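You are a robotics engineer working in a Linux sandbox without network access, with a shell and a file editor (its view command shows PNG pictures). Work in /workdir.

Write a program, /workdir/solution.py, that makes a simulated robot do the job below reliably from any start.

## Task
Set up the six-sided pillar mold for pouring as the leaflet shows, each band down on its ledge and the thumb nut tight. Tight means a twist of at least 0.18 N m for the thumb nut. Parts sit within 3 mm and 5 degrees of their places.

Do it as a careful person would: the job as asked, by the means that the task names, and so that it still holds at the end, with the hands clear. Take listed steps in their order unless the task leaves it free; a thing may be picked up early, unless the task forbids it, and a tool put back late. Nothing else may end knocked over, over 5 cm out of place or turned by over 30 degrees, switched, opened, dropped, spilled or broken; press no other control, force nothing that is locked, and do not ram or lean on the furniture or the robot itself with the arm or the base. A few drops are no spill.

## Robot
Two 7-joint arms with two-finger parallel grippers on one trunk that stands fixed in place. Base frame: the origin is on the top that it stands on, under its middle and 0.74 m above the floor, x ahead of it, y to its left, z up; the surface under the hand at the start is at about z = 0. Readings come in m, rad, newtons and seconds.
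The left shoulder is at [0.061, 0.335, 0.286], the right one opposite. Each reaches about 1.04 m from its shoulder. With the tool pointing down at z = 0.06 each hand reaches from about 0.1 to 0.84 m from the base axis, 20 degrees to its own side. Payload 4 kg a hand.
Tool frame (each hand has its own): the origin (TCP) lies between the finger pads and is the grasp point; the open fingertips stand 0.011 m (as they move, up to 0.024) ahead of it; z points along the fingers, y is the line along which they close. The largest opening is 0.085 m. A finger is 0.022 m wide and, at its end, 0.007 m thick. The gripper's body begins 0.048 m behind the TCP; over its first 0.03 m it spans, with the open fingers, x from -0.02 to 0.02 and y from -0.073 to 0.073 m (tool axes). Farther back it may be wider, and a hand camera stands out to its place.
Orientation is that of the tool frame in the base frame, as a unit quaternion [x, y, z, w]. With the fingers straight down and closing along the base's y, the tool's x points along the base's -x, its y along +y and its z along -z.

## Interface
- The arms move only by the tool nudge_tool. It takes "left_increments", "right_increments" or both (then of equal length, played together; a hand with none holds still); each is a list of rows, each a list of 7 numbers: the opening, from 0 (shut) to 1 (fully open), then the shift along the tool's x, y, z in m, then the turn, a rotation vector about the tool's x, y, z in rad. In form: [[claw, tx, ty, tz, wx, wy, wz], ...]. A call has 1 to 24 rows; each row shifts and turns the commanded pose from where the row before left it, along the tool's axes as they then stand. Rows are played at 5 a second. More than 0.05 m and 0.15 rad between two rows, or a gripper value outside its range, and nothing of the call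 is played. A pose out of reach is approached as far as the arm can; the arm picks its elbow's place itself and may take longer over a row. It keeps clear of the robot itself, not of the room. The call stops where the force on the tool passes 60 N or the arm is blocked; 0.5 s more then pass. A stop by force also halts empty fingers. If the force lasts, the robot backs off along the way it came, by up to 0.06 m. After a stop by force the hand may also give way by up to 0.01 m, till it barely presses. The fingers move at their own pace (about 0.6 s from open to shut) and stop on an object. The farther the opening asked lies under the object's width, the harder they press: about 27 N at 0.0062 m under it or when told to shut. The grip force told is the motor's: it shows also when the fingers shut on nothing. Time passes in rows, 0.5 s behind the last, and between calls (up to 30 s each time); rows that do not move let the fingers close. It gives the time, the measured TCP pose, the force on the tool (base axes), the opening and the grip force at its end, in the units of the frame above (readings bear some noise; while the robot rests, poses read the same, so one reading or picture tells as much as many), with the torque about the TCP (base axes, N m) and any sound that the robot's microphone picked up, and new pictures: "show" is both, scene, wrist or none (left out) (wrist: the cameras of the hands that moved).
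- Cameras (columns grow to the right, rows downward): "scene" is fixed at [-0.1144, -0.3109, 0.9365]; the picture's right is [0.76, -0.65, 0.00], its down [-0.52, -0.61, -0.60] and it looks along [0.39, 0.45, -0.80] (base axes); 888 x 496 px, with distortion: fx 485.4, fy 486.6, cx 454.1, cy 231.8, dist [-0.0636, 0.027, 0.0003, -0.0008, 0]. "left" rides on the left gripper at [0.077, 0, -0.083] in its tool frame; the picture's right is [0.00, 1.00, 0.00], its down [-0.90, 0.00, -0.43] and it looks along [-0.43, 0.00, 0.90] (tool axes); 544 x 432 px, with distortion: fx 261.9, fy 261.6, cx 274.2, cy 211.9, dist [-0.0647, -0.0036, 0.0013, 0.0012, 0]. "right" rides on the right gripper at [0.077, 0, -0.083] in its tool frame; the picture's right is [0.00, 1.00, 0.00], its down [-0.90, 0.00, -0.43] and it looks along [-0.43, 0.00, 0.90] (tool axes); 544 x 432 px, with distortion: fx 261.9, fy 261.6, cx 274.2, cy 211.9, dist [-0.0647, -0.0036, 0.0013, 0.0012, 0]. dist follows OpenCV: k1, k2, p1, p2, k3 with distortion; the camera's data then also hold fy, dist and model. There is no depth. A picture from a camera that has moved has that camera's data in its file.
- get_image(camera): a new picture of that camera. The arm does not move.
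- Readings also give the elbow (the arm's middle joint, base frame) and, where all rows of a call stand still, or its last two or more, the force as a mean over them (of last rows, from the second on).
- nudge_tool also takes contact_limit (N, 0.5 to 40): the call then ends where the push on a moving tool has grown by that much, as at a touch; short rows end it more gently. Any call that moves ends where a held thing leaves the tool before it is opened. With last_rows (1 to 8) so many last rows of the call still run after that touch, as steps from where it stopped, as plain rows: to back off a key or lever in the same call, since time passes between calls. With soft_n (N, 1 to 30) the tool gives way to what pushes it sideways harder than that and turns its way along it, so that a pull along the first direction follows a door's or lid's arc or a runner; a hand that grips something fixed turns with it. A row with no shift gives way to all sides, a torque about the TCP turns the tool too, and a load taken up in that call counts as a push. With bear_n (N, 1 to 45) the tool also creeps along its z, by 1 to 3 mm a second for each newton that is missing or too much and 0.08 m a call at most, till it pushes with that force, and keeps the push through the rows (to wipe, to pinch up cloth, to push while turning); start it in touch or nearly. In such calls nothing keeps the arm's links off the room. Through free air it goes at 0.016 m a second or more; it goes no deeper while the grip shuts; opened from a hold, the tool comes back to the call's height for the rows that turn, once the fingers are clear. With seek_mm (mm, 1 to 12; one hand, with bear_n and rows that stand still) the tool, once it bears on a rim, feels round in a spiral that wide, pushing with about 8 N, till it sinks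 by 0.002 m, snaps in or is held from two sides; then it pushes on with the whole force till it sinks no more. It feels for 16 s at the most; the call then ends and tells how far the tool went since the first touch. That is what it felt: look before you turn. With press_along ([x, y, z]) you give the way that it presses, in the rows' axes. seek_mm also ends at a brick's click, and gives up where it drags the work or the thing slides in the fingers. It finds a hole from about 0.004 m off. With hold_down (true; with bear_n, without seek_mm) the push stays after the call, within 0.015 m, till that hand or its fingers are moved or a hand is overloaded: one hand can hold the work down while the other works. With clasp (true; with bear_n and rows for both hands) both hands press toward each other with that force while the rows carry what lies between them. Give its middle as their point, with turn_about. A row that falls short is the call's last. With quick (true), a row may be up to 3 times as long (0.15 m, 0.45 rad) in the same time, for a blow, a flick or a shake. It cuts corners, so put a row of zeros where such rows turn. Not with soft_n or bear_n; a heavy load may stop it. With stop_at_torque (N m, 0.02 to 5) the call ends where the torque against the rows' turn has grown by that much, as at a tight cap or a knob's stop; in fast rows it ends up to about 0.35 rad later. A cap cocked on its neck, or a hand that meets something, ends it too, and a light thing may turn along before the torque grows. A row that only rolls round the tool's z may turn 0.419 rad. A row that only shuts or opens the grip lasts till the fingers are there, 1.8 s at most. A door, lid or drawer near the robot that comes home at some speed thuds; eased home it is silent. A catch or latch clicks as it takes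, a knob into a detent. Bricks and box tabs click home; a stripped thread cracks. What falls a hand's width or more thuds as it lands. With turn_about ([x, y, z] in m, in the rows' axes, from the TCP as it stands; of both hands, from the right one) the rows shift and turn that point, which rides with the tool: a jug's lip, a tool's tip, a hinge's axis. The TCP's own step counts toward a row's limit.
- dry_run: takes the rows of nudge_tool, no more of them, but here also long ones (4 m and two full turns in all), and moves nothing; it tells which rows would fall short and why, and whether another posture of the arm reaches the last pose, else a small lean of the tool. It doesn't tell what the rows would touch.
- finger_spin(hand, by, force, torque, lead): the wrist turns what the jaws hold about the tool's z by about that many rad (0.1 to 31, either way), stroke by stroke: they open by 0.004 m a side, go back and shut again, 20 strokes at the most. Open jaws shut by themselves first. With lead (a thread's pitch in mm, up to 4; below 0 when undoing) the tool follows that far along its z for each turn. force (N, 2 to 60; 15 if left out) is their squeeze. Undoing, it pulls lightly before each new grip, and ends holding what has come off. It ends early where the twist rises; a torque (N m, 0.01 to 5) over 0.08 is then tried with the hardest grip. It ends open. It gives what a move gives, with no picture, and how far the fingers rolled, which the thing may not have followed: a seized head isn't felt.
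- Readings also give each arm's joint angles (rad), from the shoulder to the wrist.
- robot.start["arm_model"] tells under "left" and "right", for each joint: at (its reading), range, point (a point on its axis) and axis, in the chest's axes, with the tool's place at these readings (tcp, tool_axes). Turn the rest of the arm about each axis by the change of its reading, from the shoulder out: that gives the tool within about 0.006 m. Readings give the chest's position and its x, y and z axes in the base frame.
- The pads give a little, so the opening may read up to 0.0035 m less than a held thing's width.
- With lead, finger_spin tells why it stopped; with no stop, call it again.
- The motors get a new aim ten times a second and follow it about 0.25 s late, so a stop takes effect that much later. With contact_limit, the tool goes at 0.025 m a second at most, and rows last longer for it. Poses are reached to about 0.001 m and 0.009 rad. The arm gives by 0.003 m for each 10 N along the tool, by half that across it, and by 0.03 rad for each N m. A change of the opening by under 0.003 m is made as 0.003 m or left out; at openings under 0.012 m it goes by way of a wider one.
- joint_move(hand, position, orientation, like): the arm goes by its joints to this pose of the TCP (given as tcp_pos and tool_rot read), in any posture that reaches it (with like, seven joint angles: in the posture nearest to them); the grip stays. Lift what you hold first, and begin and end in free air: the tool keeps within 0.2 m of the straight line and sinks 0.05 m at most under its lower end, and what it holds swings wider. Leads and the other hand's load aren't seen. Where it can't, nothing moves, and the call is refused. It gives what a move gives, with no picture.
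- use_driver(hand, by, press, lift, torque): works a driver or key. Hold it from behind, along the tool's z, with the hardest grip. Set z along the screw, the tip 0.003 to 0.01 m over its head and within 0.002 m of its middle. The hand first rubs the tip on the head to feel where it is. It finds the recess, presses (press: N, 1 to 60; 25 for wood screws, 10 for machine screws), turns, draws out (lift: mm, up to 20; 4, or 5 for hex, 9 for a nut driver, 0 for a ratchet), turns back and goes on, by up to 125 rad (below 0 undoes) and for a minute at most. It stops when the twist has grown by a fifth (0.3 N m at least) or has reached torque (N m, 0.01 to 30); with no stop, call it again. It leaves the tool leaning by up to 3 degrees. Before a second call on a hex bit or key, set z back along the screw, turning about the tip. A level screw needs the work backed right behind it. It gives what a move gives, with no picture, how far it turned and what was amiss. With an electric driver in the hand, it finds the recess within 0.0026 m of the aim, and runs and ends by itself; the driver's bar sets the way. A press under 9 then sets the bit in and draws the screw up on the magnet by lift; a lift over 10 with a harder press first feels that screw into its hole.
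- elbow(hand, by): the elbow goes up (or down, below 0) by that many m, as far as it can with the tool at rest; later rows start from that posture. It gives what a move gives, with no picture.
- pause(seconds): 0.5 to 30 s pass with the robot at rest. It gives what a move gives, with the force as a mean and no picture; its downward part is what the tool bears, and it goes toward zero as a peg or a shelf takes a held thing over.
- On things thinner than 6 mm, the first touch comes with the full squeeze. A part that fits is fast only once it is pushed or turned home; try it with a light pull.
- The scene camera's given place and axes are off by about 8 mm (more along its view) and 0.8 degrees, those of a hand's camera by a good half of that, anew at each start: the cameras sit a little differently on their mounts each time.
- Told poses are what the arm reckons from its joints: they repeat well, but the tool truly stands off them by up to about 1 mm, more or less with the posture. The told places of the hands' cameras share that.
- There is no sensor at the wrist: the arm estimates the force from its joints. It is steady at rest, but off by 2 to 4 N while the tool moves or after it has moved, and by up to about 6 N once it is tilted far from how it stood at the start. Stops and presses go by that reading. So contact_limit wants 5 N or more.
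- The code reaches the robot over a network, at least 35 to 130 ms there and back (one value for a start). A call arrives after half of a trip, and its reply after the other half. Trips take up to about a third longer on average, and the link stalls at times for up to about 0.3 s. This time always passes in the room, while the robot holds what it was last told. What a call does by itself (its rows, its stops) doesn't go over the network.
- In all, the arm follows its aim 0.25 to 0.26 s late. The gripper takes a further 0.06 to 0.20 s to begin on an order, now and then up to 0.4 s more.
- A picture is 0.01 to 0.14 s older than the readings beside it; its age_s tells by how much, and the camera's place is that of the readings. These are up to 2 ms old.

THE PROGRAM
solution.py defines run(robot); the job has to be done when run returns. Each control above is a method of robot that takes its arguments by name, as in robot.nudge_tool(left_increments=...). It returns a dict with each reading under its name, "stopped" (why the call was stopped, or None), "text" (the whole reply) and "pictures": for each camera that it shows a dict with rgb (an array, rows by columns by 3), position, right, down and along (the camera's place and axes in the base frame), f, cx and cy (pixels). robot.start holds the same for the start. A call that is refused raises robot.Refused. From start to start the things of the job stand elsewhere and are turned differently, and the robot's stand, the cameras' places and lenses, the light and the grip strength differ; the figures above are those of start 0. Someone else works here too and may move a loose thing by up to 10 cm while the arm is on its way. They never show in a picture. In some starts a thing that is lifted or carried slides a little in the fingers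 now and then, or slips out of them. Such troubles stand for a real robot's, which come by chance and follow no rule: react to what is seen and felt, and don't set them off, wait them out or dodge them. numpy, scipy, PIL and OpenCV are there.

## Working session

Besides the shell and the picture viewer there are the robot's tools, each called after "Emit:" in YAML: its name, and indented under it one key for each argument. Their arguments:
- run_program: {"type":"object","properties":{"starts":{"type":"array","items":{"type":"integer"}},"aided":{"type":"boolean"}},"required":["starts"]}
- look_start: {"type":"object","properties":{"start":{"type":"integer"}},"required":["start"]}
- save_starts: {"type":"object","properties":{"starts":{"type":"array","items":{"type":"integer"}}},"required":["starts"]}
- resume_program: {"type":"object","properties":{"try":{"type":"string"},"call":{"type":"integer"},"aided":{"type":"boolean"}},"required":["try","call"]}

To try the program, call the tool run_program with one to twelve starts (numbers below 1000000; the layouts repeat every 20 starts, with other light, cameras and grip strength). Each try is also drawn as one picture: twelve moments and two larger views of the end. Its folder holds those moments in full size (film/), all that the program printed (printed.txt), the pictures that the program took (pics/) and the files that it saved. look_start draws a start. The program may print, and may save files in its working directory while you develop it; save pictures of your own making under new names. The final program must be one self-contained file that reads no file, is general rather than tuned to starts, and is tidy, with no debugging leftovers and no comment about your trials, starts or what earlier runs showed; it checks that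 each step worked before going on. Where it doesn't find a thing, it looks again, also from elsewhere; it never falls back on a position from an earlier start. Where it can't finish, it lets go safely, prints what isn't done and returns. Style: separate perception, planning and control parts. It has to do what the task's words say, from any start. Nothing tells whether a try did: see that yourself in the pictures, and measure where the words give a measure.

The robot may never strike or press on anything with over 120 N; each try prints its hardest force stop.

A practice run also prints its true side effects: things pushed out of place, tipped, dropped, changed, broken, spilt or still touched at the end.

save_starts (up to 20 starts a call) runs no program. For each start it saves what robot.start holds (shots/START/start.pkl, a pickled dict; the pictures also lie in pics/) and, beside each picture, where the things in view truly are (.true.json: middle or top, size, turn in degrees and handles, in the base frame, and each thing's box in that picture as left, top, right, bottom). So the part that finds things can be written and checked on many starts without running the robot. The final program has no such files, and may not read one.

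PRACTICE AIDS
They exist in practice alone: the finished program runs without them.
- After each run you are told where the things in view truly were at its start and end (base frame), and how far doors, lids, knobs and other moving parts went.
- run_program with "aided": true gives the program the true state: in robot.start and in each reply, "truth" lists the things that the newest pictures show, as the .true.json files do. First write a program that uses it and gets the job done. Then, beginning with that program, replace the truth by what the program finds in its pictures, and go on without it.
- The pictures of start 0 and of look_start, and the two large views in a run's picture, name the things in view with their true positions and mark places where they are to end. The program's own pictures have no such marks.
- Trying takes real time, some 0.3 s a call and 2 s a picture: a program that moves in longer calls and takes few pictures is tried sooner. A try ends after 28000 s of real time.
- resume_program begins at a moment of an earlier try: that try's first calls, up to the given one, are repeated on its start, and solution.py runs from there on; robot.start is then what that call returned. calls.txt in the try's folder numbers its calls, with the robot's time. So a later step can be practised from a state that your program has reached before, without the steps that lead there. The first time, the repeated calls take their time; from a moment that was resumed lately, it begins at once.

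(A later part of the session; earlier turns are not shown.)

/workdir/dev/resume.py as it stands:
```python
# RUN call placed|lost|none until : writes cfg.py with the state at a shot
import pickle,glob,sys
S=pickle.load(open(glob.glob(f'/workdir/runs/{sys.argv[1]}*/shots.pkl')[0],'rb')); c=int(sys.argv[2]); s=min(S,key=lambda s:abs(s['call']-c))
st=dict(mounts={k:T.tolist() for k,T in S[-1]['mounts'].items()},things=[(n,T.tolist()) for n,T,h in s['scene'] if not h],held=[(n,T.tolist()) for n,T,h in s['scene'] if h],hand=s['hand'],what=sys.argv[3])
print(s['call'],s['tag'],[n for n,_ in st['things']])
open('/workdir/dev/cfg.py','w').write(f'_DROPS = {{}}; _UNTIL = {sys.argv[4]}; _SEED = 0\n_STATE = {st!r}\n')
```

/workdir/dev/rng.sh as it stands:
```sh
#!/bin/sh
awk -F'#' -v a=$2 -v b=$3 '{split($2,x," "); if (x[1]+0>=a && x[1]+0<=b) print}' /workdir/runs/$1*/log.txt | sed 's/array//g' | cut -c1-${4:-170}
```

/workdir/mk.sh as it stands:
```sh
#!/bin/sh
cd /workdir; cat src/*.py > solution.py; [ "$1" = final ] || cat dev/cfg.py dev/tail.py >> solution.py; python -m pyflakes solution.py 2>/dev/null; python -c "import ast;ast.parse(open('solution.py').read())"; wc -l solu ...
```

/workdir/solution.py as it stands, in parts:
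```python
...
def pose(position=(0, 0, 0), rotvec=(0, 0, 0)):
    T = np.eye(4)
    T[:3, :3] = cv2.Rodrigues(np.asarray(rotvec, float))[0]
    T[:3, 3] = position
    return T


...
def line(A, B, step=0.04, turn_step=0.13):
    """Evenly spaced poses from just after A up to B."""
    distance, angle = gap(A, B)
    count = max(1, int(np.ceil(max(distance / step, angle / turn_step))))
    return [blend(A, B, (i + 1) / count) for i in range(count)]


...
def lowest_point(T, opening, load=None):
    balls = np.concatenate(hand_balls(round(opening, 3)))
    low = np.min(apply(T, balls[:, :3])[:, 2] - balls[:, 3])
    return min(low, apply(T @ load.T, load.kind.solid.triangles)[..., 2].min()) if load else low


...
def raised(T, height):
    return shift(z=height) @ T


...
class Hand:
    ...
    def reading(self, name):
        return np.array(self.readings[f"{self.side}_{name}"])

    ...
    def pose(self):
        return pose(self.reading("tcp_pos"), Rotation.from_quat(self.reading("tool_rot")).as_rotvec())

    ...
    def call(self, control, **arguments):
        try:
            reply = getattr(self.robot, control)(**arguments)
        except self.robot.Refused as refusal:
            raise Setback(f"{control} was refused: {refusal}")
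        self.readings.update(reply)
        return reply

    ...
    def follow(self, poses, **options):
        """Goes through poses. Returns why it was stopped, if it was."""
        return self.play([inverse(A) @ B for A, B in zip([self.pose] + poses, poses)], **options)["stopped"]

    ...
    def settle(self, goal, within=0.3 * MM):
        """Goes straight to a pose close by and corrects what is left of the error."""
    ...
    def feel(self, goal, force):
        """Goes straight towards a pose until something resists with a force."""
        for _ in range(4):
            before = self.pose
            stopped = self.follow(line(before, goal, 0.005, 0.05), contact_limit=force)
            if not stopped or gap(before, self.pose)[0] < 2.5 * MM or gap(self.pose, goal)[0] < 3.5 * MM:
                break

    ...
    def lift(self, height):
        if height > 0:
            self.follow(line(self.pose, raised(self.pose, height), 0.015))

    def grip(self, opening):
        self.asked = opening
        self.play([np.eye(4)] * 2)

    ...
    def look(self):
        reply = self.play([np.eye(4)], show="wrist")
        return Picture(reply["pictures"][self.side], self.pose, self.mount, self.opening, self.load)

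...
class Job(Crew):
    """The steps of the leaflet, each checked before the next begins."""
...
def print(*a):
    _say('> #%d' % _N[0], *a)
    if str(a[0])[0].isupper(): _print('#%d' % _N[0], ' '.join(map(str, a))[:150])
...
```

```bash
cd /workdir; export OMP_NUM_THREADS=1; dev/rng.sh 056_start262 500 536 | tail -20; ls runs | tail -3
```

```text
   #509 found mold half 14  [(([ 0.498, -0.015,  0.013]), 93), (([0.713, 0.042, 0.033]), 72)]
   #516 found mold half 3  [(([ 0.498, -0.015,  0.013]), 93)]
   #516 grasp ('left', 'mold half', ([-0.021,  0.008,  0.006]), False, 0.001, ([-90.,   0.,  30.]), ([ 0.466, -0.063,  0.037]))
   #520 track mold half True [495.5 -69. ] -2.1 agr 0.52
   #521 grip 0.0110 -> 0.0111 F 0.1
   #523 track mold half True [495.5 -68.5] -2.2 agr 0.48
   #523 track mold half True [495.5 -68.5] -2.2 agr 0.52
   #528 feel left [ 0.3 -0.8 -0.5] F [-2.1 -0.1  1.3]
   #533 grip 0.0000 -> 0.0076 F 44.7
   #534 grip 0.0110 -> 0.0108 F 0.1
> #534 Setback: the mold half is not between the fingers as it should be.
   #535 grip 0.0125 -> 0.0108 F 0.1
056_start273
056_start276
057_start276
```

```bash
cd /workdir; export OMP_NUM_THREADS=1; python dev/resume.py 056_start262 520 none 9; ./mk.sh; grep -n "raised\|Setback" runs/056_start262/log.txt | head -20
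```

```text
520 next_move take hover_over look ['leaflet', 'foot', 'wick pin', 'seal', 'mold half', 'wide band', 'narrow band', 'thumb nut', 'centering cap', 'mold half']
2521 solution.py
56:> #172 Setback: the mold half is not in the hand.
100:> #269 Setback: the mold half is not in the hand.
114:> #304 Setback: the mold half is not in the hand.
130:> #344 Setback: the left hand was stopped: stopped in row 24 (left hand): the held thing left the tool; the commanded pose is now the measured one.
131:> #345 Setback: the mold half is not in the hand.
148:> #389 Setback: the mold half met something above the table.
154:> #397 Setback: the mold half is not in the hand.
172:> #534 Setback: the mold half is not between the fingers as it should be.
186:> #570 Setback: the mold half is not between the fingers as it should be.
200:> #603 Setback: the mold half is not between the fingers as it should be.
214:> #639 Setback: the mold half is not between the fingers as it should be.
228:> #677 Setback: the mold half is not between the fingers as it should be.
242:> #716 Setback: the mold half is not between the fingers as it should be.
256:> #753 Setback: the mold half is not between the fingers as it should be.
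```

Emit:
resume_program:
  try: "056_start262"
  call: 520

```text
start 262: the program ran to its end; ended at 2886 s after 398 calls; force stops 0; side effects: none; picture: runs/058_start262/film.png
truly, at the start (base frame, m): mold foot middle [0.393, 0.024, 0.015], turned -71.0 degrees; wick pin middle [0.404, 0.206, 0.064], turned 93.0 degrees; mold seal middle [0.313, 0.289, 0.012], turned -161.0 degrees; mold half middle [0.262, 0.11, 0.055], turned 84.0 degrees; mold half middle [0.334, 0.446, 0.055], turned 71.0 degrees; wide band middle [0.246, -0.013, 0.008], turned 2.0 degrees; narrow band middle [0.111, -0.028, 0.008], turned -36.0 degrees; centering cap middle [0.474, -0.166, 0.008], turned 177.0 degrees; thumb nut middle [0.151, 0.102, 0.01], turned 83.0 degrees; leaflet middle [0.613, 0.158, 0.133], turned -93.0 degrees
truly, at the end (base frame, m): mold foot middle [0.393, 0.024, 0.015], turned -71.0 degrees; wick pin middle [0.393, 0.024, 0.078], turned 168.0 degrees; mold seal middle [0.394, 0.024, 0.029], turned 169.0 degrees; mold half middle [0.383, 0.033, 0.075], turned 50.0 degrees; mold half middle [0.15, 0.244, 0.014], turned -148.0 degrees; wide band middle [0.246, -0.013, 0.008], turned 2.0 degrees; narrow band middle [0.111, -0.028, 0.008], turned -36.0 degrees; centering cap middle [0.474, -0.166, 0.008], turned 177.0 degrees; thumb nut middle [0.151, 0.102, 0.01], turned 83.0 degrees
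#88 Setback: the mold half is not in the hand.
#129 Setback: the left hand was stopped: stopped in row 9 (left hand): the held thing left the tool; the commanded pose is now the measured one.
#130 Setback: the mold half is not in the hand.
#166 Setback: the mold half is not between the fingers as it should be.
#195 Setback: the mold half does not show between the fingers.
#212 Setback: the mold half is not between the fingers as it should be.
#237 Setback: the mold half is out of the hands' reach.
#260 Setback: the mold half is out of the hands' reach.
#282 Setback: the mold half is out of the hands' reach.
#305 Setback: the mold half is out of the hands' reach.
#327 Setback: the mold half is out of the hands' reach.
#350 Setback: the mold half is out of the hands' reach.
#372 Setback: the mold half is out of the hands' reach.
#395 Setback: the mold half is out of the hands' reach.
#395 Giving up: the mold half could not be built in.
#398 Not done: mold half, wide band, narrow band, centering cap, thumb nut
```

```bash
cd /workdir; export OMP_NUM_THREADS=1; cut -c1-190 runs/058_start262/log.txt | head -130
```

```text
   #0 grasp ('left', 'mold half', array([-0.021,  0.008,  0.006]), False, 0.001, array([-90.,   0.,  30.]), array([ 0.466, -0.063,  0.037]))
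   #2 track mold half True [495.5 -69.1] -2.2 agr 0.50
   #3 grip 0.0110 -> 0.0111 F 0.0
   #5 track mold half True [495.5 -68.8] -2.1 agr 0.53
   #5 track mold half True [495.5 -68.7] -2.2 agr 0.53
   #10 feel left [-0.   0.3  0. ] F [ 0.  -1.1  2.6]
   #11 grip 0.0000 -> 0.0076 F 45.0
   #13 load mold half True agr 0.27 open 0.0076 drift [0. 0. 0.] [0. 0. 0.]
   #15 load mold half True agr 0.23 open 0.0076 drift [-0.4  0.1 -0.4] [0.2 2.4 0.3]
   #21 feel left [ 0.3 -0.1  5.4] F [-1.6 -0.3  2.7]
   #22 grip 0.0136 -> 0.0135 F 0.0
   #23 set down [ 0.32  -0.15   0.013] 93 [-88.  -5.  29.]
   #31 found mold half 3  [(array([ 0.325, -0.149,  0.013]), 93)]
   #35 track foot True [392.7  24.4] -11.5 agr 0.55
   #35 grasp ('right', 'mold half', array([0.   , 0.003, 0.062]), False, 0.004, array([88., 36., -0.]), array([ 0.326, -0.135,  0.033]))
   #38 track mold half True [ 323.6 -202.3] -2.5 agr 0.60
   #38 track wide band False [244.9 -13.3] 1.8 agr 0.00
   #39 grip 0.0838 -> 0.0853 F 0.1
   #41 track mold half True [ 323.8 -202.8] -2.5 agr 0.59
   #41 track mold half True [ 323.6 -202.8] -2.6 agr 0.61
   #46 feel left [-0.6 -0.3 -0.2] F [0.5 0.7 0.5]
   #51 grip 0.0000 -> 0.0599 F 44.5
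   #53 load mold half True agr 0.61 open 0.0599 drift [0. 0. 0.] [0. 0. 0.]
   #56 load mold half True agr 0.47 open 0.0599 drift [0.1 0.  0.3] [-0.   0.1 -0. ]
   #59 feel left [ 0.4 -0.3  4.5] F [0.1 0.1 3.5]
   #60 grip 0.0818 -> 0.0824 F 0.2
   #61 set down [0.29  0.195 0.055] 0 [ 90. -56.   0.]
   #69 found mold half 3  [(array([0.29 , 0.195, 0.055]), 0)]
   #73 track foot True [393.2  23.8] -11.4 agr 0.56
   #73 grasp ('right', 'mold half', array([0.   , 0.022, 0.101]), True, 0.004, array([179.,   0.,   0.]), array([0.29 , 0.203, 0.118]))
   #75 track mold half True [290.1 180.9] 0.0 agr 0.58
   #76 grip 0.0270 -> 0.0267 F 0.0
   #78 track mold half True [290.5 180.7] 0.3 agr 0.60
   #78 track mold half True [290.4 180.7] 0.1 agr 0.60
   #83 feel left [-0.4 -0.3 -0.6] F [ 0.3 -0.4  0.1]
   #86 grip 0.0000 -> 0.0027 F 40.3
   #87 nudge_tool stopped: stopped in row 2 (right hand): the held thing left the tool; the commanded pose is now the measured one [ 0.4  0.8 -1. ]
> #88 Setback: the mold half is not in the hand.
   #89 grip 0.0125 -> 0.0127 F 0.0
   #94 track foot True [393.4  23.7] -11.4 agr 0.56
   #94 found in mold mold half None
   #103 found mold half 4  [(array([0.319, 0.268, 0.02 ]), 93)]
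   #109 found mold half 3  [(array([0.319, 0.268, 0.02 ]), 93)]
   #109 grasp ('left', 'mold half', array([-0.021,  0.008,  0.101]), False, 0.004, array([86., 46., 30.]), array([0.323, 0.327, 0.05 ]))
   #112 track mold half True [329.1 212.9] 57.5 agr 0.45
   #112 track thumb nut False [149.8 102.7] -2.7 agr 0.30
   #113 grip 0.0270 -> 0.0267 F 0.1
   #116 track mold half True [329.3 213. ] 57.5 agr 0.42
   #116 track mold half True [329.2 213.1] 57.4 agr 0.45
   #121 feel left [-0.3 -0.3  0.2] F [-2.3  1.1  0.7]
   #126 grip 0.0000 -> 0.0032 F 39.9
   #128 load mold half True agr 0.56 open 0.0032 drift [0. 0. 0.] [0. 0. 0.]
   #129 SOUND heard: thud
   #129 nudge_tool stopped: stopped in row 9 (left hand): the held thing left the tool; the commanded pose is now the measured one [-1.7  0.3  1.1]
> #129 Setback: the left hand was stopped: stopped in row 9 (left hand): the held thing left the tool; the commanded pose is now the measured one.
> #130 Setback: the mold half is not in the hand.
   #131 grip 0.0125 -> 0.0127 F 0.0
   #135 track foot True [392.9  23.9] -11.6 agr 0.55
   #135 found in mold mold half None
   #144 found mold half 4  [(array([0.149, 0.244, 0.014]), 90)]
   #150 found mold half 3  [(array([0.15 , 0.243, 0.015]), 90)]
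   #150 grasp ('left', 'mold half', array([0.   , 0.003, 0.062]), False, 0.001, array([-58.,  36.,   0.]), array([0.147, 0.248, 0.024]))
   #152 track mold half True [179.5 196.2] -147.7 agr 0.44
   #152 track thumb nut False [149.8 102.7] -2.7 agr 0.00
   #153 grip 0.0678 -> 0.0683 F 0.2
   #155 track mold half True [178.3 198.4] -147.7 agr 0.32
   #155 track mold half True [179.4 196.5] -147.7 agr 0.35
   #160 feel left [ 0.   0.5 -0.2] F [-1.3 -0.5  1.3]
   #165 grip 0.0000 -> 0.0500 F 44.5
   #166 grip 0.0678 -> 0.0683 F 0.1
> #166 Setback: the mold half is not between the fingers as it should be.
   #173 track foot True [392.7  24.3] -11.4 agr 0.58
   #173 found in mold mold half None
   #182 found mold half 4  [(array([0.149, 0.244, 0.014]), 90)]
   #189 found mold half 3  [(array([0.15 , 0.244, 0.015]), 90)]
   #189 grasp ('left', 'mold half', array([0.   , 0.003, 0.095]), False, 0.001, array([-58.,  36.,   0.]), array([0.13 , 0.274, 0.025]))
   #192 track mold half True [178.8 196.7] -147.9 agr 0.38
   #192 track thumb nut False [149.8 102.7] -2.7 agr 0.00
   #193 grip 0.0632 -> 0.0632 F 0.0
   #195 track mold half False [178.8 196.7] -147.9 agr 0.27
> #195 Setback: the mold half does not show between the fingers.
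   #196 grasp ('left', 'mold half', array([0.   , 0.003, 0.095]), False, 0.001, array([-58.,  36.,   0.]), array([0.13 , 0.274, 0.025]))
   #198 track mold half True [178.8 196.3] -147.9 agr 0.38
   #198 track thumb nut False [149.8 102.7] -2.7 agr 0.00
   #199 grip 0.0632 -> 0.0632 F 0.1
   #201 track mold half True [179.6 196.3] -148.1 agr 0.30
   #201 track mold half True [179.6 196.4] -148.0 agr 0.33
   #206 feel left [-0.5  0.3 -0.6] F [-0.1 -1.   1. ]
   #211 grip 0.0000 -> 0.0448 F 42.7
   #212 grip 0.0632 -> 0.0637 F 0.1
> #212 Setback: the mold half is not between the fingers as it should be.
   #217 track foot True [392.8  24.4] -11.5 agr 0.57
   #217 found in mold mold half None
   #226 found mold half 4  [(array([0.15 , 0.244, 0.015]), 90)]
   #233 found mold half 3  [(array([0.15 , 0.244, 0.015]), 90)]
   #233 grasp ('right', 'mold half', array([0.   , 0.003, 0.062]), False, 0.001, array([122., -48.,  -0.]), array([0.15 , 0.244, 0.023]))
   #237 grasp None
> #237 Setback: the mold half is out of the hands' reach.
   #241 track foot True [393.5  24.1] -11.5 agr 0.57
   #241 found in mold mold half None
   #252 found mold half 4  [(array([0.151, 0.243, 0.014]), 90)]
   #258 found mold half 3  [(array([0.151, 0.244, 0.015]), 90)]
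   #258 grasp ('right', 'mold half', array([0.   , 0.003, 0.062]), False, 0.001, array([121., -48.,  -0.]), array([0.15 , 0.244, 0.023]))
   #260 grasp None
> #260 Setback: the mold half is out of the hands' reach.
   #264 track foot True [393.2  23.9] -11.5 agr 0.57
   #264 found in mold mold half None
   #274 found mold half 4  [(array([0.151, 0.244, 0.014]), 90)]
   #280 found mold half 3  [(array([0.151, 0.244, 0.015]), 90)]
   #280 grasp ('right', 'mold half', array([0.   , 0.003, 0.062]), False, 0.001, array([121., -48.,  -0.]), array([0.15 , 0.244, 0.023]))
   #282 grasp None
> #282 Setback: the mold half is out of the hands' reach.
   #286 track foot True [393.1  23.8] -11.5 agr 0.56
   #286 found in mold mold half None
   #296 found mold half 4  [(array([0.151, 0.244, 0.014]), 90)]
   #303 found mold half 3  [(array([0.151, 0.244, 0.014]), 90)]
   #303 grasp ('right', 'mold half', array([0.   , 0.003, 0.062]), False, 0.001, array([121., -36.,  -0.]), array([0.149, 0.247, 0.024]))
   #305 grasp None
> #305 Setback: the mold half is out of the hands' reach.
   #309 track foot True [393.2  23.9] -11.7 agr 0.56
   #309 found in mold mold half None
   #319 found mold half 4  [(array([0.151, 0.244, 0.015]), 90)]
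   #325 found mold half 3  [(array([0.151, 0.244, 0.015]), 90)]
   #325 grasp ('right', 'mold half', array([0.   , 0.003, 0.062]), False, 0.001, array([121., -36.,  -0.]), array([0.149, 0.247, 0.024]))
   #327 grasp None
> #327 Setback: the mold half is out of the hands' reach.
   #331 track foot True [393.2  23.8] -11.6 agr 0.57
   #331 found in mold mold half None
   #342 found mold half 4  [(array([0.151, 0.244, 0.014]), 90)]
   #348 found mold half 3  [(array([0.151, 0.243, 0.015]), 90)]
```

View /workdir/runs/058_start262/film.png

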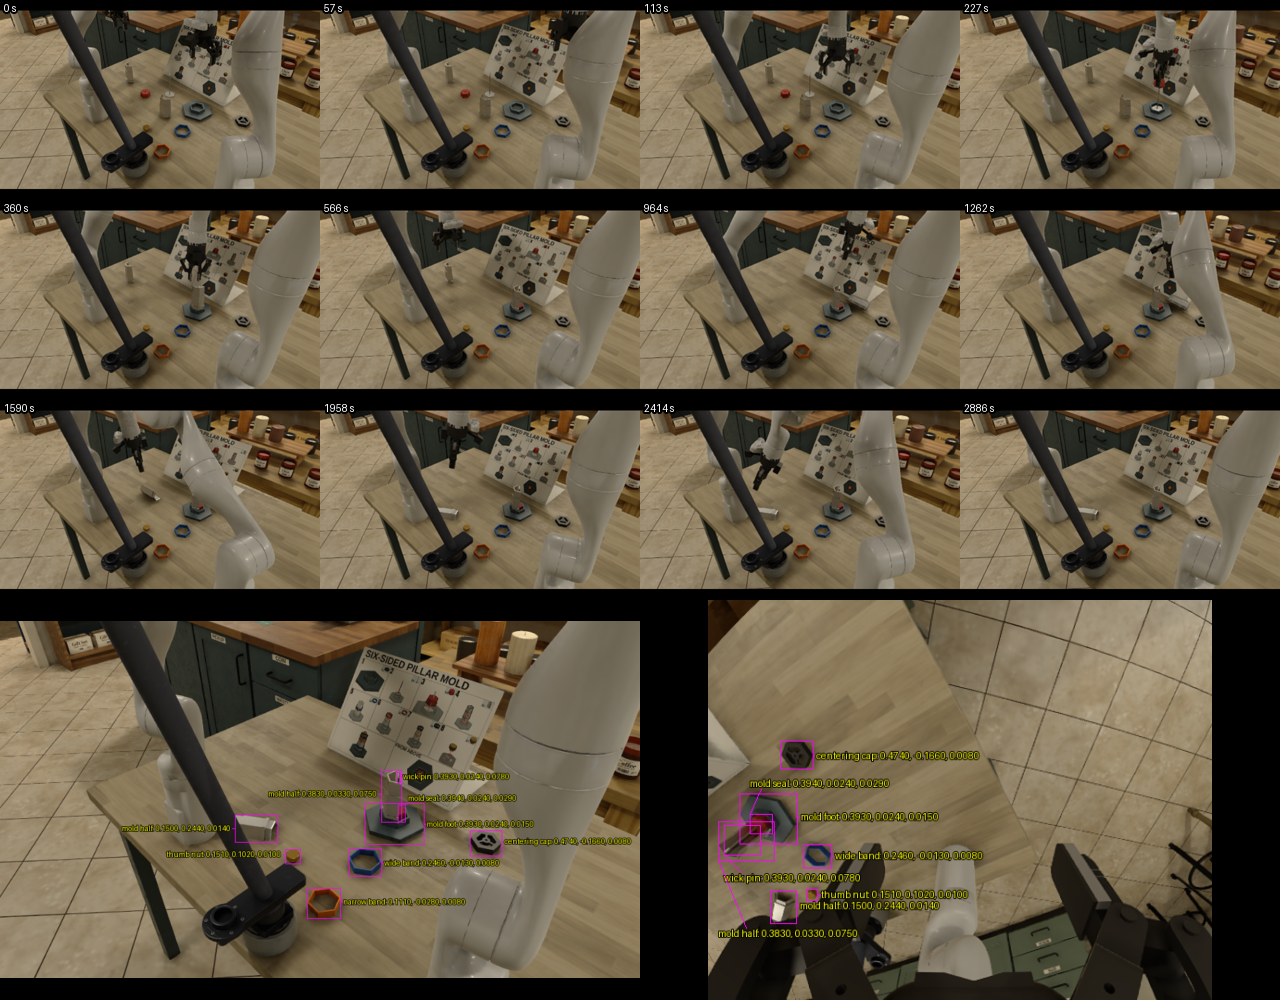

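```bash
cd /workdir; export OMP_NUM_THREADS=1; awk 'length>120{print FILENAME": "FNR}' src/*.py; cp -r src dev/old/src_059; ./mk.sh final; grep -n "_DROPS\|pickle\|truth\|open(" solution.py; cat src/00_head.py
```

```text
2396 solution.py
"""Assembles the six-sided pillar mold as its leaflet shows.

Order: wick pin into the foot, seal over the pin, both halves, wide band, narrow band,
centering cap, thumb nut. Sections: geometry, models, perception, planning, control.
Lengths are in metres, poses are 4x4 matrices in the base frame unless named otherwise.
"""
import copy
import itertools
from collections import Counter
from contextlib import contextmanager, suppress
from dataclasses import dataclass, field, replace
from functools import cached_property, lru_cache

import cv2
import numpy as np
from scipy import ndimage
from scipy.spatial import ConvexHull
from scipy.spatial.transform import Rotation
```

Emit:
run_program:
  starts: [333,334,335,336,337,338]

```text
start 333: the program ran to its end; ended at 771 s after 366 calls; force stops 0; side effects: none; picture: runs/059_start333/film.png
truly, at the start (base frame, m): mold foot middle [0.345, -0.025, 0.015], turned -13.0 degrees; wick pin middle [0.366, 0.098, 0.064], turned -164.0 degrees; mold seal middle [0.255, 0.104, 0.012], turned -140.0 degrees; mold half middle [0.19, 0.003, 0.055], turned 49.0 degrees; mold half middle [0.378, 0.349, 0.055], turned 124.0 degrees; wide band middle [0.187, -0.182, 0.008], turned 82.0 degrees; narrow band middle [0.412, -0.314, 0.008], turned -99.0 degrees; centering cap middle [0.318, -0.172, 0.008], turned -87.0 degrees; thumb nut middle [0.457, -0.221, 0.01], turned -8.0 degrees; leaflet middle [0.592, 0.042, 0.133], turned -88.0 degrees
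truly, at the end (base frame, m): mold foot middle [0.345, -0.025, 0.015], turned -13.0 degrees; wick pin middle [0.345, -0.025, 0.078], turned -136.0 degrees; mold half middle [0.332, -0.029, 0.075], turned 107.0 degrees; mold half middle [0.359, -0.021, 0.075], turned -73.0 degrees; wide band middle [0.345, -0.025, 0.05], turned 167.0 degrees; narrow band middle [0.346, -0.025, 0.104], turned 47.0 degrees; centering cap middle [0.345, -0.025, 0.127], turned -13.0 degrees; thumb nut middle [0.345, -0.025, 0.145], turned 0.0 degrees
Twist on the nut: 0.34 N m.
The mold is set up.

start 334: the program ran to its end; ended at 1234 s after 590 calls; force stops 0; side effects: none; picture: runs/059_start334/film.png
truly, at the start (base frame, m): mold foot middle [0.208, 0.196, 0.015], turned -92.0 degrees; wick pin middle [0.379, 0.213, 0.064], turned -118.0 degrees; mold seal middle [0.292, 0.487, 0.012], turned 95.0 degrees; mold half middle [0.425, 0.05, 0.055], turned -178.0 degrees; mold half middle [0.403, 0.329, 0.055], turned 0.0 degrees; wide band middle [0.3, 0.062, 0.008], turned -138.0 degrees; narrow band middle [0.223, -0.212, 0.008], turned -169.0 degrees; centering cap middle [0.365, -0.114, 0.008], turned -54.0 degrees; thumb nut middle [0.44, -0.21, 0.01], turned 9.0 degrees; leaflet middle [0.608, 0.221, 0.133], turned -96.0 degrees
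truly, at the end (base frame, m): mold foot middle [0.208, 0.196, 0.015], turned -92.0 degrees; mold half middle [0.214, 0.183, 0.075], turned -153.0 degrees; mold half middle [0.201, 0.209, 0.075], turned 27.0 degrees; wide band middle [0.207, 0.196, 0.05], turned -93.0 degrees; narrow band middle [0.208, 0.196, 0.104], turned -153.0 degrees; centering cap middle [0.208, 0.196, 0.127], turned -33.0 degrees; thumb nut middle [0.208, 0.196, 0.145], turned -164.0 degrees
Setback: the narrow band does not show between the fingers.
Setback: the right hand was stopped: stopped in row 4 (right hand): the held thing left the tool; the commanded pose is now the measured one.
Setback: the thumb nut is not in the hand.
Twist on the nut: 0.09 N m.
Twist on the nut: 0.39 N m.
The mold is set up.

start 335: the program ran to its end; ended at 832 s after 404 calls; force stops 0; side effects: none; picture: runs/059_start335/film.png
truly, at the start (base frame, m): mold foot middle [0.317, 0.018, 0.015], turned -15.0 degrees; wick pin middle [0.376, 0.332, 0.064], turned -119.0 degrees; mold seal middle [0.316, 0.144, 0.012], turned 15.0 degrees; mold half middle [0.159, 0.05, 0.055], turned 71.0 degrees; mold half middle [0.241, 0.26, 0.055], turned 155.0 degrees; wide band middle [0.156, -0.127, 0.008], turned -26.0 degrees; narrow band middle [0.322, -0.293, 0.008], turned -159.0 degrees; centering cap middle [0.539, -0.23, 0.008], turned 118.0 degrees; thumb nut middle [0.345, -0.208, 0.01], turned 130.0 degrees; leaflet middle [0.527, 0.058, 0.133], turned -86.0 degrees
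truly, at the end (base frame, m): mold foot middle [0.317, 0.018, 0.015], turned -15.0 degrees; mold half middle [0.303, 0.014, 0.075], turned 104.0 degrees; mold half middle [0.331, 0.021, 0.075], turned -76.0 degrees; wide band middle [0.316, 0.018, 0.05], turned -16.0 degrees; narrow band middle [0.316, 0.018, 0.104], turned -76.0 degrees; centering cap middle [0.316, 0.017, 0.127], turned -136.0 degrees; thumb nut middle [0.317, 0.018, 0.145], turned 88.0 degrees
Setback: the thumb nut does not show between the fingers.
Twist on the nut: 0.40 N m.
The mold is set up.

start 336: the program ran to its end; ended at 838 s after 401 calls; force stops 0; side effects: none; picture: runs/059_start336/film.png
truly, at the start (base frame, m): mold foot middle [0.349, 0.003, 0.015], turned -89.0 degrees; wick pin middle [0.389, 0.187, 0.064], turned -72.0 degrees; mold seal middle [0.087, 0.106, 0.012], turned 6.0 degrees; mold half middle [0.262, 0.185, 0.055], turned -36.0 degrees; mold half middle [0.357, 0.337, 0.055], turned -92.0 degrees; wide band middle [0.175, -0.144, 0.008], turned -31.0 degrees; narrow band middle [0.138, -0.023, 0.008], turned -134.0 degrees; centering cap middle [0.278, -0.193, 0.008], turned 9.0 degrees; thumb nut middle [0.308, -0.34, 0.01], turned -154.0 degrees; leaflet middle [0.566, -0.082, 0.133], turned -97.0 degrees
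truly, at the end (base frame, m): mold foot middle [0.349, 0.004, 0.015], turned -89.0 degrees; mold half middle [0.342, -0.009, 0.075], turned 150.0 degrees; mold half middle [0.356, 0.016, 0.075], turned -30.0 degrees; wide band middle [0.349, 0.004, 0.05], turned -29.0 degrees; narrow band middle [0.349, 0.003, 0.104], turned 151.0 degrees; centering cap middle [0.349, 0.003, 0.127], turned 90.0 degrees; thumb nut middle [0.349, 0.003, 0.145], turned 162.0 degrees
Twist on the nut: 0.46 N m.
The mold is set up.

start 337: the program ran to its end; ended at 793 s after 375 calls; force stops 0; side effects: none; picture: runs/059_start337/film.png
truly, at the start (base frame, m): mold foot middle [0.362, 0.013, 0.015], turned -22.0 degrees; wick pin middle [0.377, 0.42, 0.064], turned 175.0 degrees; mold seal middle [0.193, 0.236, 0.012], turned 74.0 degrees; mold half middle [0.376, 0.237, 0.055], turned 87.0 degrees; mold half middle [0.188, 0.132, 0.055], turned 137.0 degrees; wide band middle [0.183, 0.032, 0.008], turned -81.0 degrees; narrow band middle [0.195, -0.154, 0.008], turned -48.0 degrees; centering cap middle [0.306, 0.186, 0.008], turned -3.0 degrees; thumb nut middle [0.347, -0.15, 0.01], turned 81.0 degrees; leaflet middle [0.579, -0.021, 0.133], turned -88.0 degrees
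truly, at the end (base frame, m): mold foot middle [0.362, 0.013, 0.015], turned -22.0 degrees; mold half middle [0.376, 0.015, 0.075], turned -83.0 degrees; mold half middle [0.347, 0.011, 0.075], turned 97.0 degrees; wide band middle [0.362, 0.013, 0.05], turned -142.0 degrees; narrow band middle [0.362, 0.013, 0.104], turned -23.0 degrees; centering cap middle [0.362, 0.013, 0.127], turned -83.0 degrees; thumb nut middle [0.362, 0.013, 0.145], turned 88.0 degrees
Twist on the nut: 0.26 N m.
The mold is set up.

start 338: the program ran to its end; ended at 801 s after 385 calls; force stops 0; side effects: none; picture: runs/059_start338/film.png
truly, at the start (base frame, m): mold foot middle [0.267, -0.016, 0.015], turned 4.0 degrees; wick pin middle [0.031, 0.139, 0.064], turned 160.0 degrees; mold seal middle [0.201, 0.321, 0.012], turned 10.0 degrees; mold half middle [0.317, 0.301, 0.055], turned 1.0 degrees; mold half middle [0.212, 0.186, 0.055], turned -59.0 degrees; wide band middle [0.206, -0.268, 0.008], turned 154.0 degrees; narrow band middle [0.396, -0.147, 0.008], turned 61.0 degrees; centering cap middle [0.307, 0.212, 0.008], turned 38.0 degrees; thumb nut middle [0.139, -0.031, 0.01], turned 172.0 degrees; leaflet middle [0.504, 0.184, 0.133], turned -94.0 degrees
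truly, at the end (base frame, m): mold foot middle [0.267, -0.016, 0.015], turned 4.0 degrees; wick pin middle [0.267, -0.016, 0.078], turned -59.0 degrees; mold half middle [0.266, -0.002, 0.075], turned 2.0 degrees; mold half middle [0.268, -0.03, 0.075], turned -178.0 degrees; wide band middle [0.267, -0.016, 0.05], turned -178.0 degrees; narrow band middle [0.267, -0.016, 0.104], turned 2.0 degrees; centering cap middle [0.267, -0.016, 0.127], turned 62.0 degrees; thumb nut middle [0.267, -0.016, 0.145], turned 152.0 degrees
Setback: the narrow band does not show between the fingers.
Twist on the nut: 0.28 N m.
The mold is set up.
```

View /workdir/runs/059_start334/film.png

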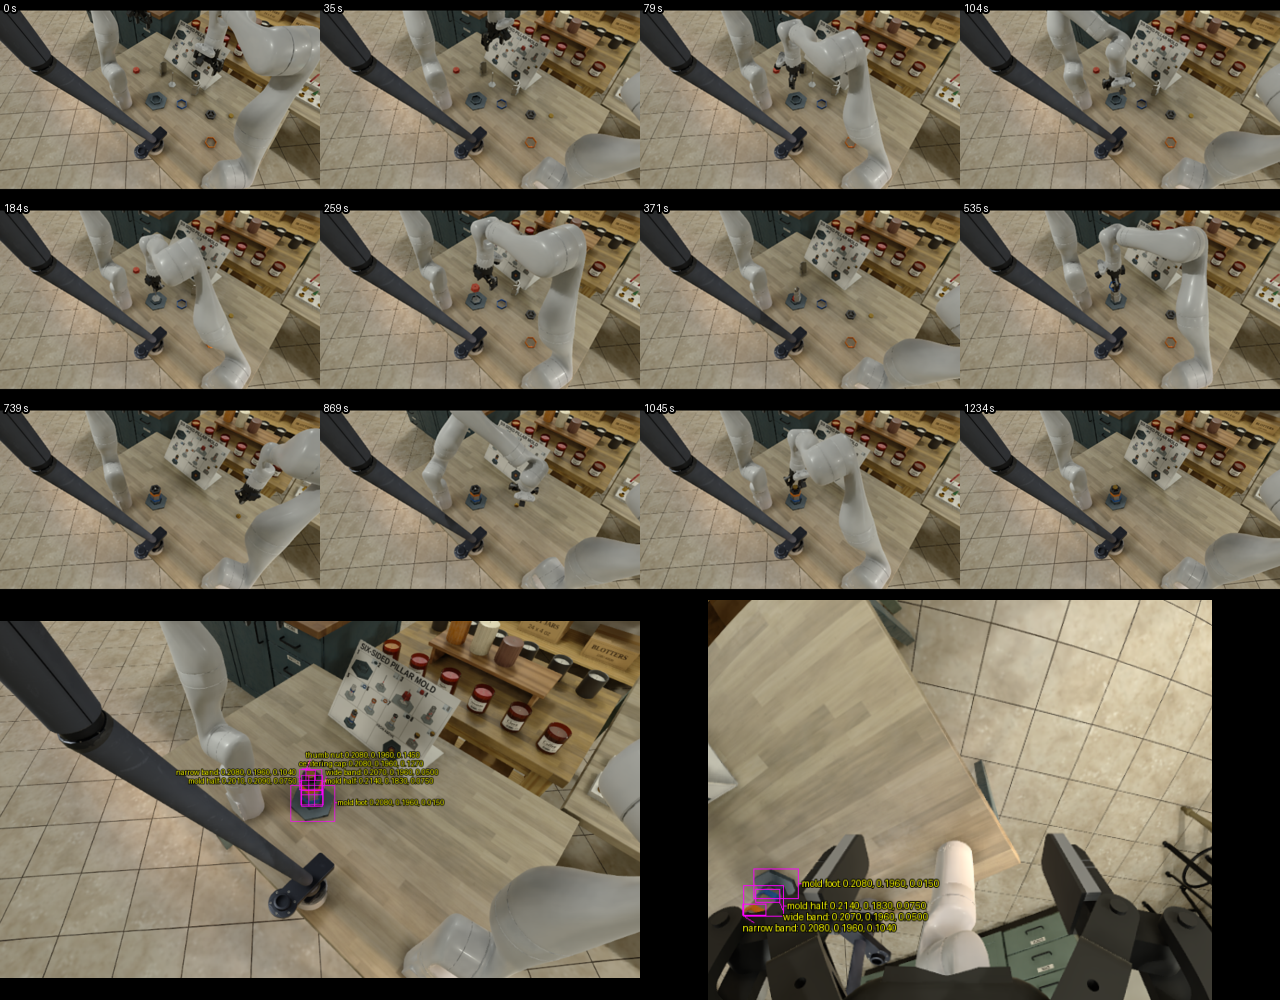

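```bash
cd /workdir; export OMP_NUM_THREADS=1; for f in runs/0[3-5]*/log.txt; do grep -H -A14 "found mold half 3 .*), 90)\]" $f | grep "grasp (\|grip 0.0000\|Setback\|found mold half 3" | cut -c1-220 | sed 's/array//g; s/runs\///; s/\/log.txt//' ; done | head -120
```

```text
058_start262:   #150 found mold half 3  [(([0.15 , 0.243, 0.015]), 90)]
058_start262-   #150 grasp ('left', 'mold half', ([0.   , 0.003, 0.062]), False, 0.001, ([-58.,  36.,   0.]), ([0.147, 0.248, 0.024]))
058_start262-   #165 grip 0.0000 -> 0.0500 F 44.5
058_start262-> #166 Setback: the mold half is not between the fingers as it should be.
058_start262:   #189 found mold half 3  [(([0.15 , 0.244, 0.015]), 90)]
058_start262-   #189 grasp ('left', 'mold half', ([0.   , 0.003, 0.095]), False, 0.001, ([-58.,  36.,   0.]), ([0.13 , 0.274, 0.025]))
058_start262-> #195 Setback: the mold half does not show between the fingers.
058_start262-   #196 grasp ('left', 'mold half', ([0.   , 0.003, 0.095]), False, 0.001, ([-58.,  36.,   0.]), ([0.13 , 0.274, 0.025]))
058_start262-   #211 grip 0.0000 -> 0.0448 F 42.7
058_start262:   #233 found mold half 3  [(([0.15 , 0.244, 0.015]), 90)]
058_start262-   #233 grasp ('right', 'mold half', ([0.   , 0.003, 0.062]), False, 0.001, ([122., -48.,  -0.]), ([0.15 , 0.244, 0.023]))
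058_start262-> #237 Setback: the mold half is out of the hands' reach.
058_start262:   #258 found mold half 3  [(([0.151, 0.244, 0.015]), 90)]
058_start262-   #258 grasp ('right', 'mold half', ([0.   , 0.003, 0.062]), False, 0.001, ([121., -48.,  -0.]), ([0.15 , 0.244, 0.023]))
058_start262-> #260 Setback: the mold half is out of the hands' reach.
058_start262:   #280 found mold half 3  [(([0.151, 0.244, 0.015]), 90)]
058_start262-   #280 grasp ('right', 'mold half', ([0.   , 0.003, 0.062]), False, 0.001, ([121., -48.,  -0.]), ([0.15 , 0.244, 0.023]))
058_start262-> #282 Setback: the mold half is out of the hands' reach.
058_start262:   #303 found mold half 3  [(([0.151, 0.244, 0.014]), 90)]
058_start262-   #303 grasp ('right', 'mold half', ([0.   , 0.003, 0.062]), False, 0.001, ([121., -36.,  -0.]), ([0.149, 0.247, 0.024]))
058_start262-> #305 Setback: the mold half is out of the hands' reach.
058_start262:   #325 found mold half 3  [(([0.151, 0.244, 0.015]), 90)]
058_start262-   #325 grasp ('right', 'mold half', ([0.   , 0.003, 0.062]), False, 0.001, ([121., -36.,  -0.]), ([0.149, 0.247, 0.024]))
058_start262-> #327 Setback: the mold half is out of the hands' reach.
058_start262:   #348 found mold half 3  [(([0.151, 0.243, 0.015]), 90)]
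058_start262-   #348 grasp ('right', 'mold half', ([0.   , 0.003, 0.062]), False, 0.001, ([121., -36.,  -0.]), ([0.149, 0.247, 0.024]))
058_start262-> #350 Setback: the mold half is out of the hands' reach.
058_start262:   #370 found mold half 3  [(([0.151, 0.244, 0.014]), 90)]
058_start262-   #370 grasp ('right', 'mold half', ([0.   , 0.003, 0.062]), False, 0.001, ([121., -36.,  -0.]), ([0.149, 0.247, 0.024]))
058_start262-> #372 Setback: the mold half is out of the hands' reach.
058_start262:   #393 found mold half 3  [(([0.151, 0.244, 0.015]), 90)]
058_start262-   #393 grasp ('right', 'mold half', ([0.   , 0.003, 0.062]), False, 0.001, ([121., -36.,  -0.]), ([0.149, 0.247, 0.024]))
058_start262-> #395 Setback: the mold half is out of the hands' reach.
```

```bash
cd /workdir; export OMP_NUM_THREADS=1; wc -l runs/058_start262/calls.txt; sed -n '1,3p;676,690p' runs/058_start262/calls.txt | cut -c1-120; python dev/show.py 058_start262 152 155 192 201; cat dev/show.py | head -20
```

```text
918 runs/058_start262/calls.txt
1 2.0 s nudge_tool
2 3.5 s nudge_tool
3 8.3 s nudge_tool
676 1768.0 s nudge_tool
677 1768.7 s nudge_tool
678 1769.5 s nudge_tool
679 1770.2 s nudge_tool
680 1772.4 s nudge_tool
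681 1773.2 s nudge_tool
682 1773.9 s nudge_tool
683 1774.7 s nudge_tool
684 1775.4 s nudge_tool
685 1777.3 s nudge_tool
686 1779.5 s nudge_tool
687 1782.1 s nudge_tool
688 1785.1 s nudge_tool
689 1785.8 s nudge_tool
690 1786.6 s nudge_tool
exec(open('/workdir/dev/load.py').read())
S=pickle.load(open(glob.glob(f'/workdir/runs/{sys.argv[1]}*/shots.pkl')[0],'rb'))
K={k.name:k for k in NAMES.values()}
ims=[]
for c in map(int,sys.argv[2:]):
    s=min(S,key=lambda s:abs(s['call']-c))
    p=Picture(s,s['tcp'],Mount(s['mount']),s['opening'])
    th=[Thing(K[n],T,K[n].holds[0] if h else None) for n,T,h in s['scene']]
    im,_=draw(p,th,2); cv2.putText(im,'%d %s'%(s['call'],s['tag'][-28:]),(5,20),0,0.7,(0,0,255),2)
    ims.append(im if len(sys.argv)<5 else cv2.resize(im,None,fx=0.6,fy=0.6,interpolation=cv2.INTER_AREA))
sheet(ims,min(len(ims),2 if len(ims)<5 else 3),'/workdir/dev/o.png')
```

View /workdir/dev/o.png

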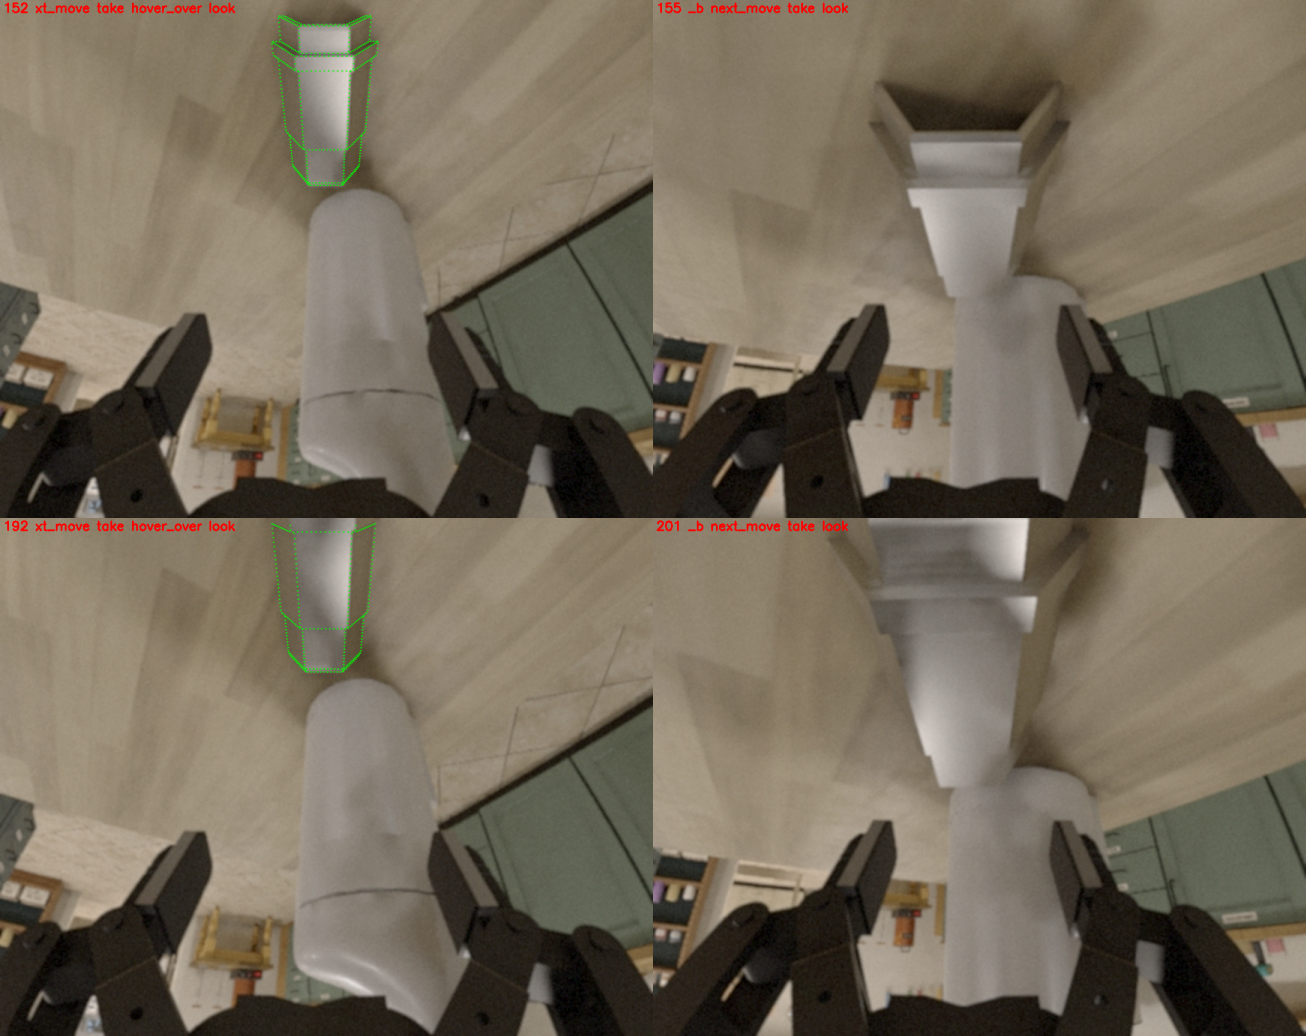

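```bash
cd /workdir; export OMP_NUM_THREADS=1; cat src/*.py > solution.py; cat >> solution.py <<'E'

def run(robot):
    np.set_printoptions(precision=4, suppress=True)
    job = Job(robot); h = [x for x in job.hands.values() if x.side == 'left'][0]
    def say(t): print(t, h.pose[:3, 3], 'open', h.opening, 'F', h.reading('force'), 'low', round(lowest_point(h.pose, h.opening), 4), h.reading('finger_force'))
    h.asked = 0.0678
    say('start'); P = h.pose
    h.grip(0.0); say('shut')
    h.grip(0.0); say('shut')
    h.look()
    h.lift(0.005); say('lift5')
    h.lift(0.01); say('lift15')
    h.lift(0.02); say('lift35')
    h.look(); say('look')
    h.call('pause', seconds=5); say('pause')
    h.look()
    h.lift(-0.0); h.follow(line(h.pose, raised(P, 0.002), 0.005), contact_limit=8); say('down')
    h.grip(0.07); say('open')
    h.settle(P); say('back')
    h.feel(raised(P, -0.004), 8); say('felt')
    h.grip(0.0); say('shut')
    h.lift(0.005); say('lift5')
    h.lift(0.03); say('lift35')
    h.look()
    h.call('pause', seconds=5); say('pause')
E
```

```text
(no output)
```

Emit:
resume_program:
  try: "058_start262"
  call: 684

```text
start 262: the program ran to its end; ended at 1807 s after 21 calls; force stops 0; side effects: none; picture: runs/060_start262/film.png
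truly, at the start (base frame, m): mold foot middle [0.393, 0.024, 0.015], turned -71.0 degrees; wick pin middle [0.404, 0.206, 0.064], turned 93.0 degrees; mold seal middle [0.313, 0.289, 0.012], turned -161.0 degrees; mold half middle [0.262, 0.11, 0.055], turned 84.0 degrees; mold half middle [0.334, 0.446, 0.055], turned 71.0 degrees; wide band middle [0.246, -0.013, 0.008], turned 2.0 degrees; narrow band middle [0.111, -0.028, 0.008], turned -36.0 degrees; centering cap middle [0.474, -0.166, 0.008], turned 177.0 degrees; thumb nut middle [0.151, 0.102, 0.01], turned 83.0 degrees; leaflet middle [0.613, 0.158, 0.133], turned -93.0 degrees
truly, at the end (base frame, m): mold foot middle [0.393, 0.024, 0.015], turned -71.0 degrees; wick pin middle [0.393, 0.024, 0.078], turned 168.0 degrees; mold seal middle [0.394, 0.024, 0.029], turned 169.0 degrees; mold half middle [0.383, 0.033, 0.075], turned 50.0 degrees; mold half middle [0.151, 0.243, 0.014], turned -148.0 degrees; wide band middle [0.246, -0.013, 0.008], turned 2.0 degrees; narrow band middle [0.111, -0.028, 0.008], turned -36.0 degrees; centering cap middle [0.474, -0.166, 0.008], turned 177.0 degrees; thumb nut middle [0.151, 0.102, 0.01], turned 83.0 degrees
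start [0.1469 0.2485 0.0246] open 0.0683 F [-0.6 -0.5  1.6] low 0.005 0.0
shut [0.1468 0.2483 0.0304] open 0.05 F [ 0.1 -2.8 20.3] low 0.0074 44.4
shut [0.1468 0.2483 0.0304] open 0.05 F [ 0.1 -2.7 20.3] low 0.0074 43.8
lift5 [0.1471 0.2483 0.035 ] open 0.0456 F [ 0.2 -2.3 17.1] low 0.0114 38.2
lift15 [0.1472 0.248  0.045 ] open 0.0351 F [ 0.7 -3.9 18.8] low 0.0203 41.6
lift35 [0.1464 0.2486 0.0589] open 0.0 F [ 0.6 -2.   1.3] low 0.0332 33.6
look [0.1466 0.2486 0.0589] open 0.0 F [ 0.6 -2.   1.3] low 0.0332 34.5
pause [0.1466 0.2487 0.0589] open 0.0 F [ 0.7 -1.9  1.5] low 0.0332 33.9
down [0.1468 0.2484 0.0519] open 0.0 F [-1.1  0.4  0.9] low 0.0262 33.9
open [0.1464 0.248  0.052 ] open 0.0699 F [-0.4  0.3  1.2] low 0.033 0.1
back [0.1461 0.2491 0.0241] open 0.0699 F [-0.8 -1.9  0.2] low 0.0049 0.1
felt [0.1473 0.2479 0.0204] open 0.0699 F [-1.  -0.4  0.8] low 0.0013 0.1
shut [0.1474 0.2473 0.0267] open 0.0537 F [-0.3 -3.8 17. ] low 0.0043 41.4
lift5 [0.1477 0.2477 0.0308] open 0.0497 F [-0.2 -4.7 15.7] low 0.0077 39.2
lift35 [0.1476 0.2489 0.0562] open 0.0 F [-1.3 -1.4  1.3] low 0.0304 2.4
pause [0.1476 0.2489 0.0562] open 0.0 F [-0.9 -1.6  1.6] low 0.0304 35.9
```

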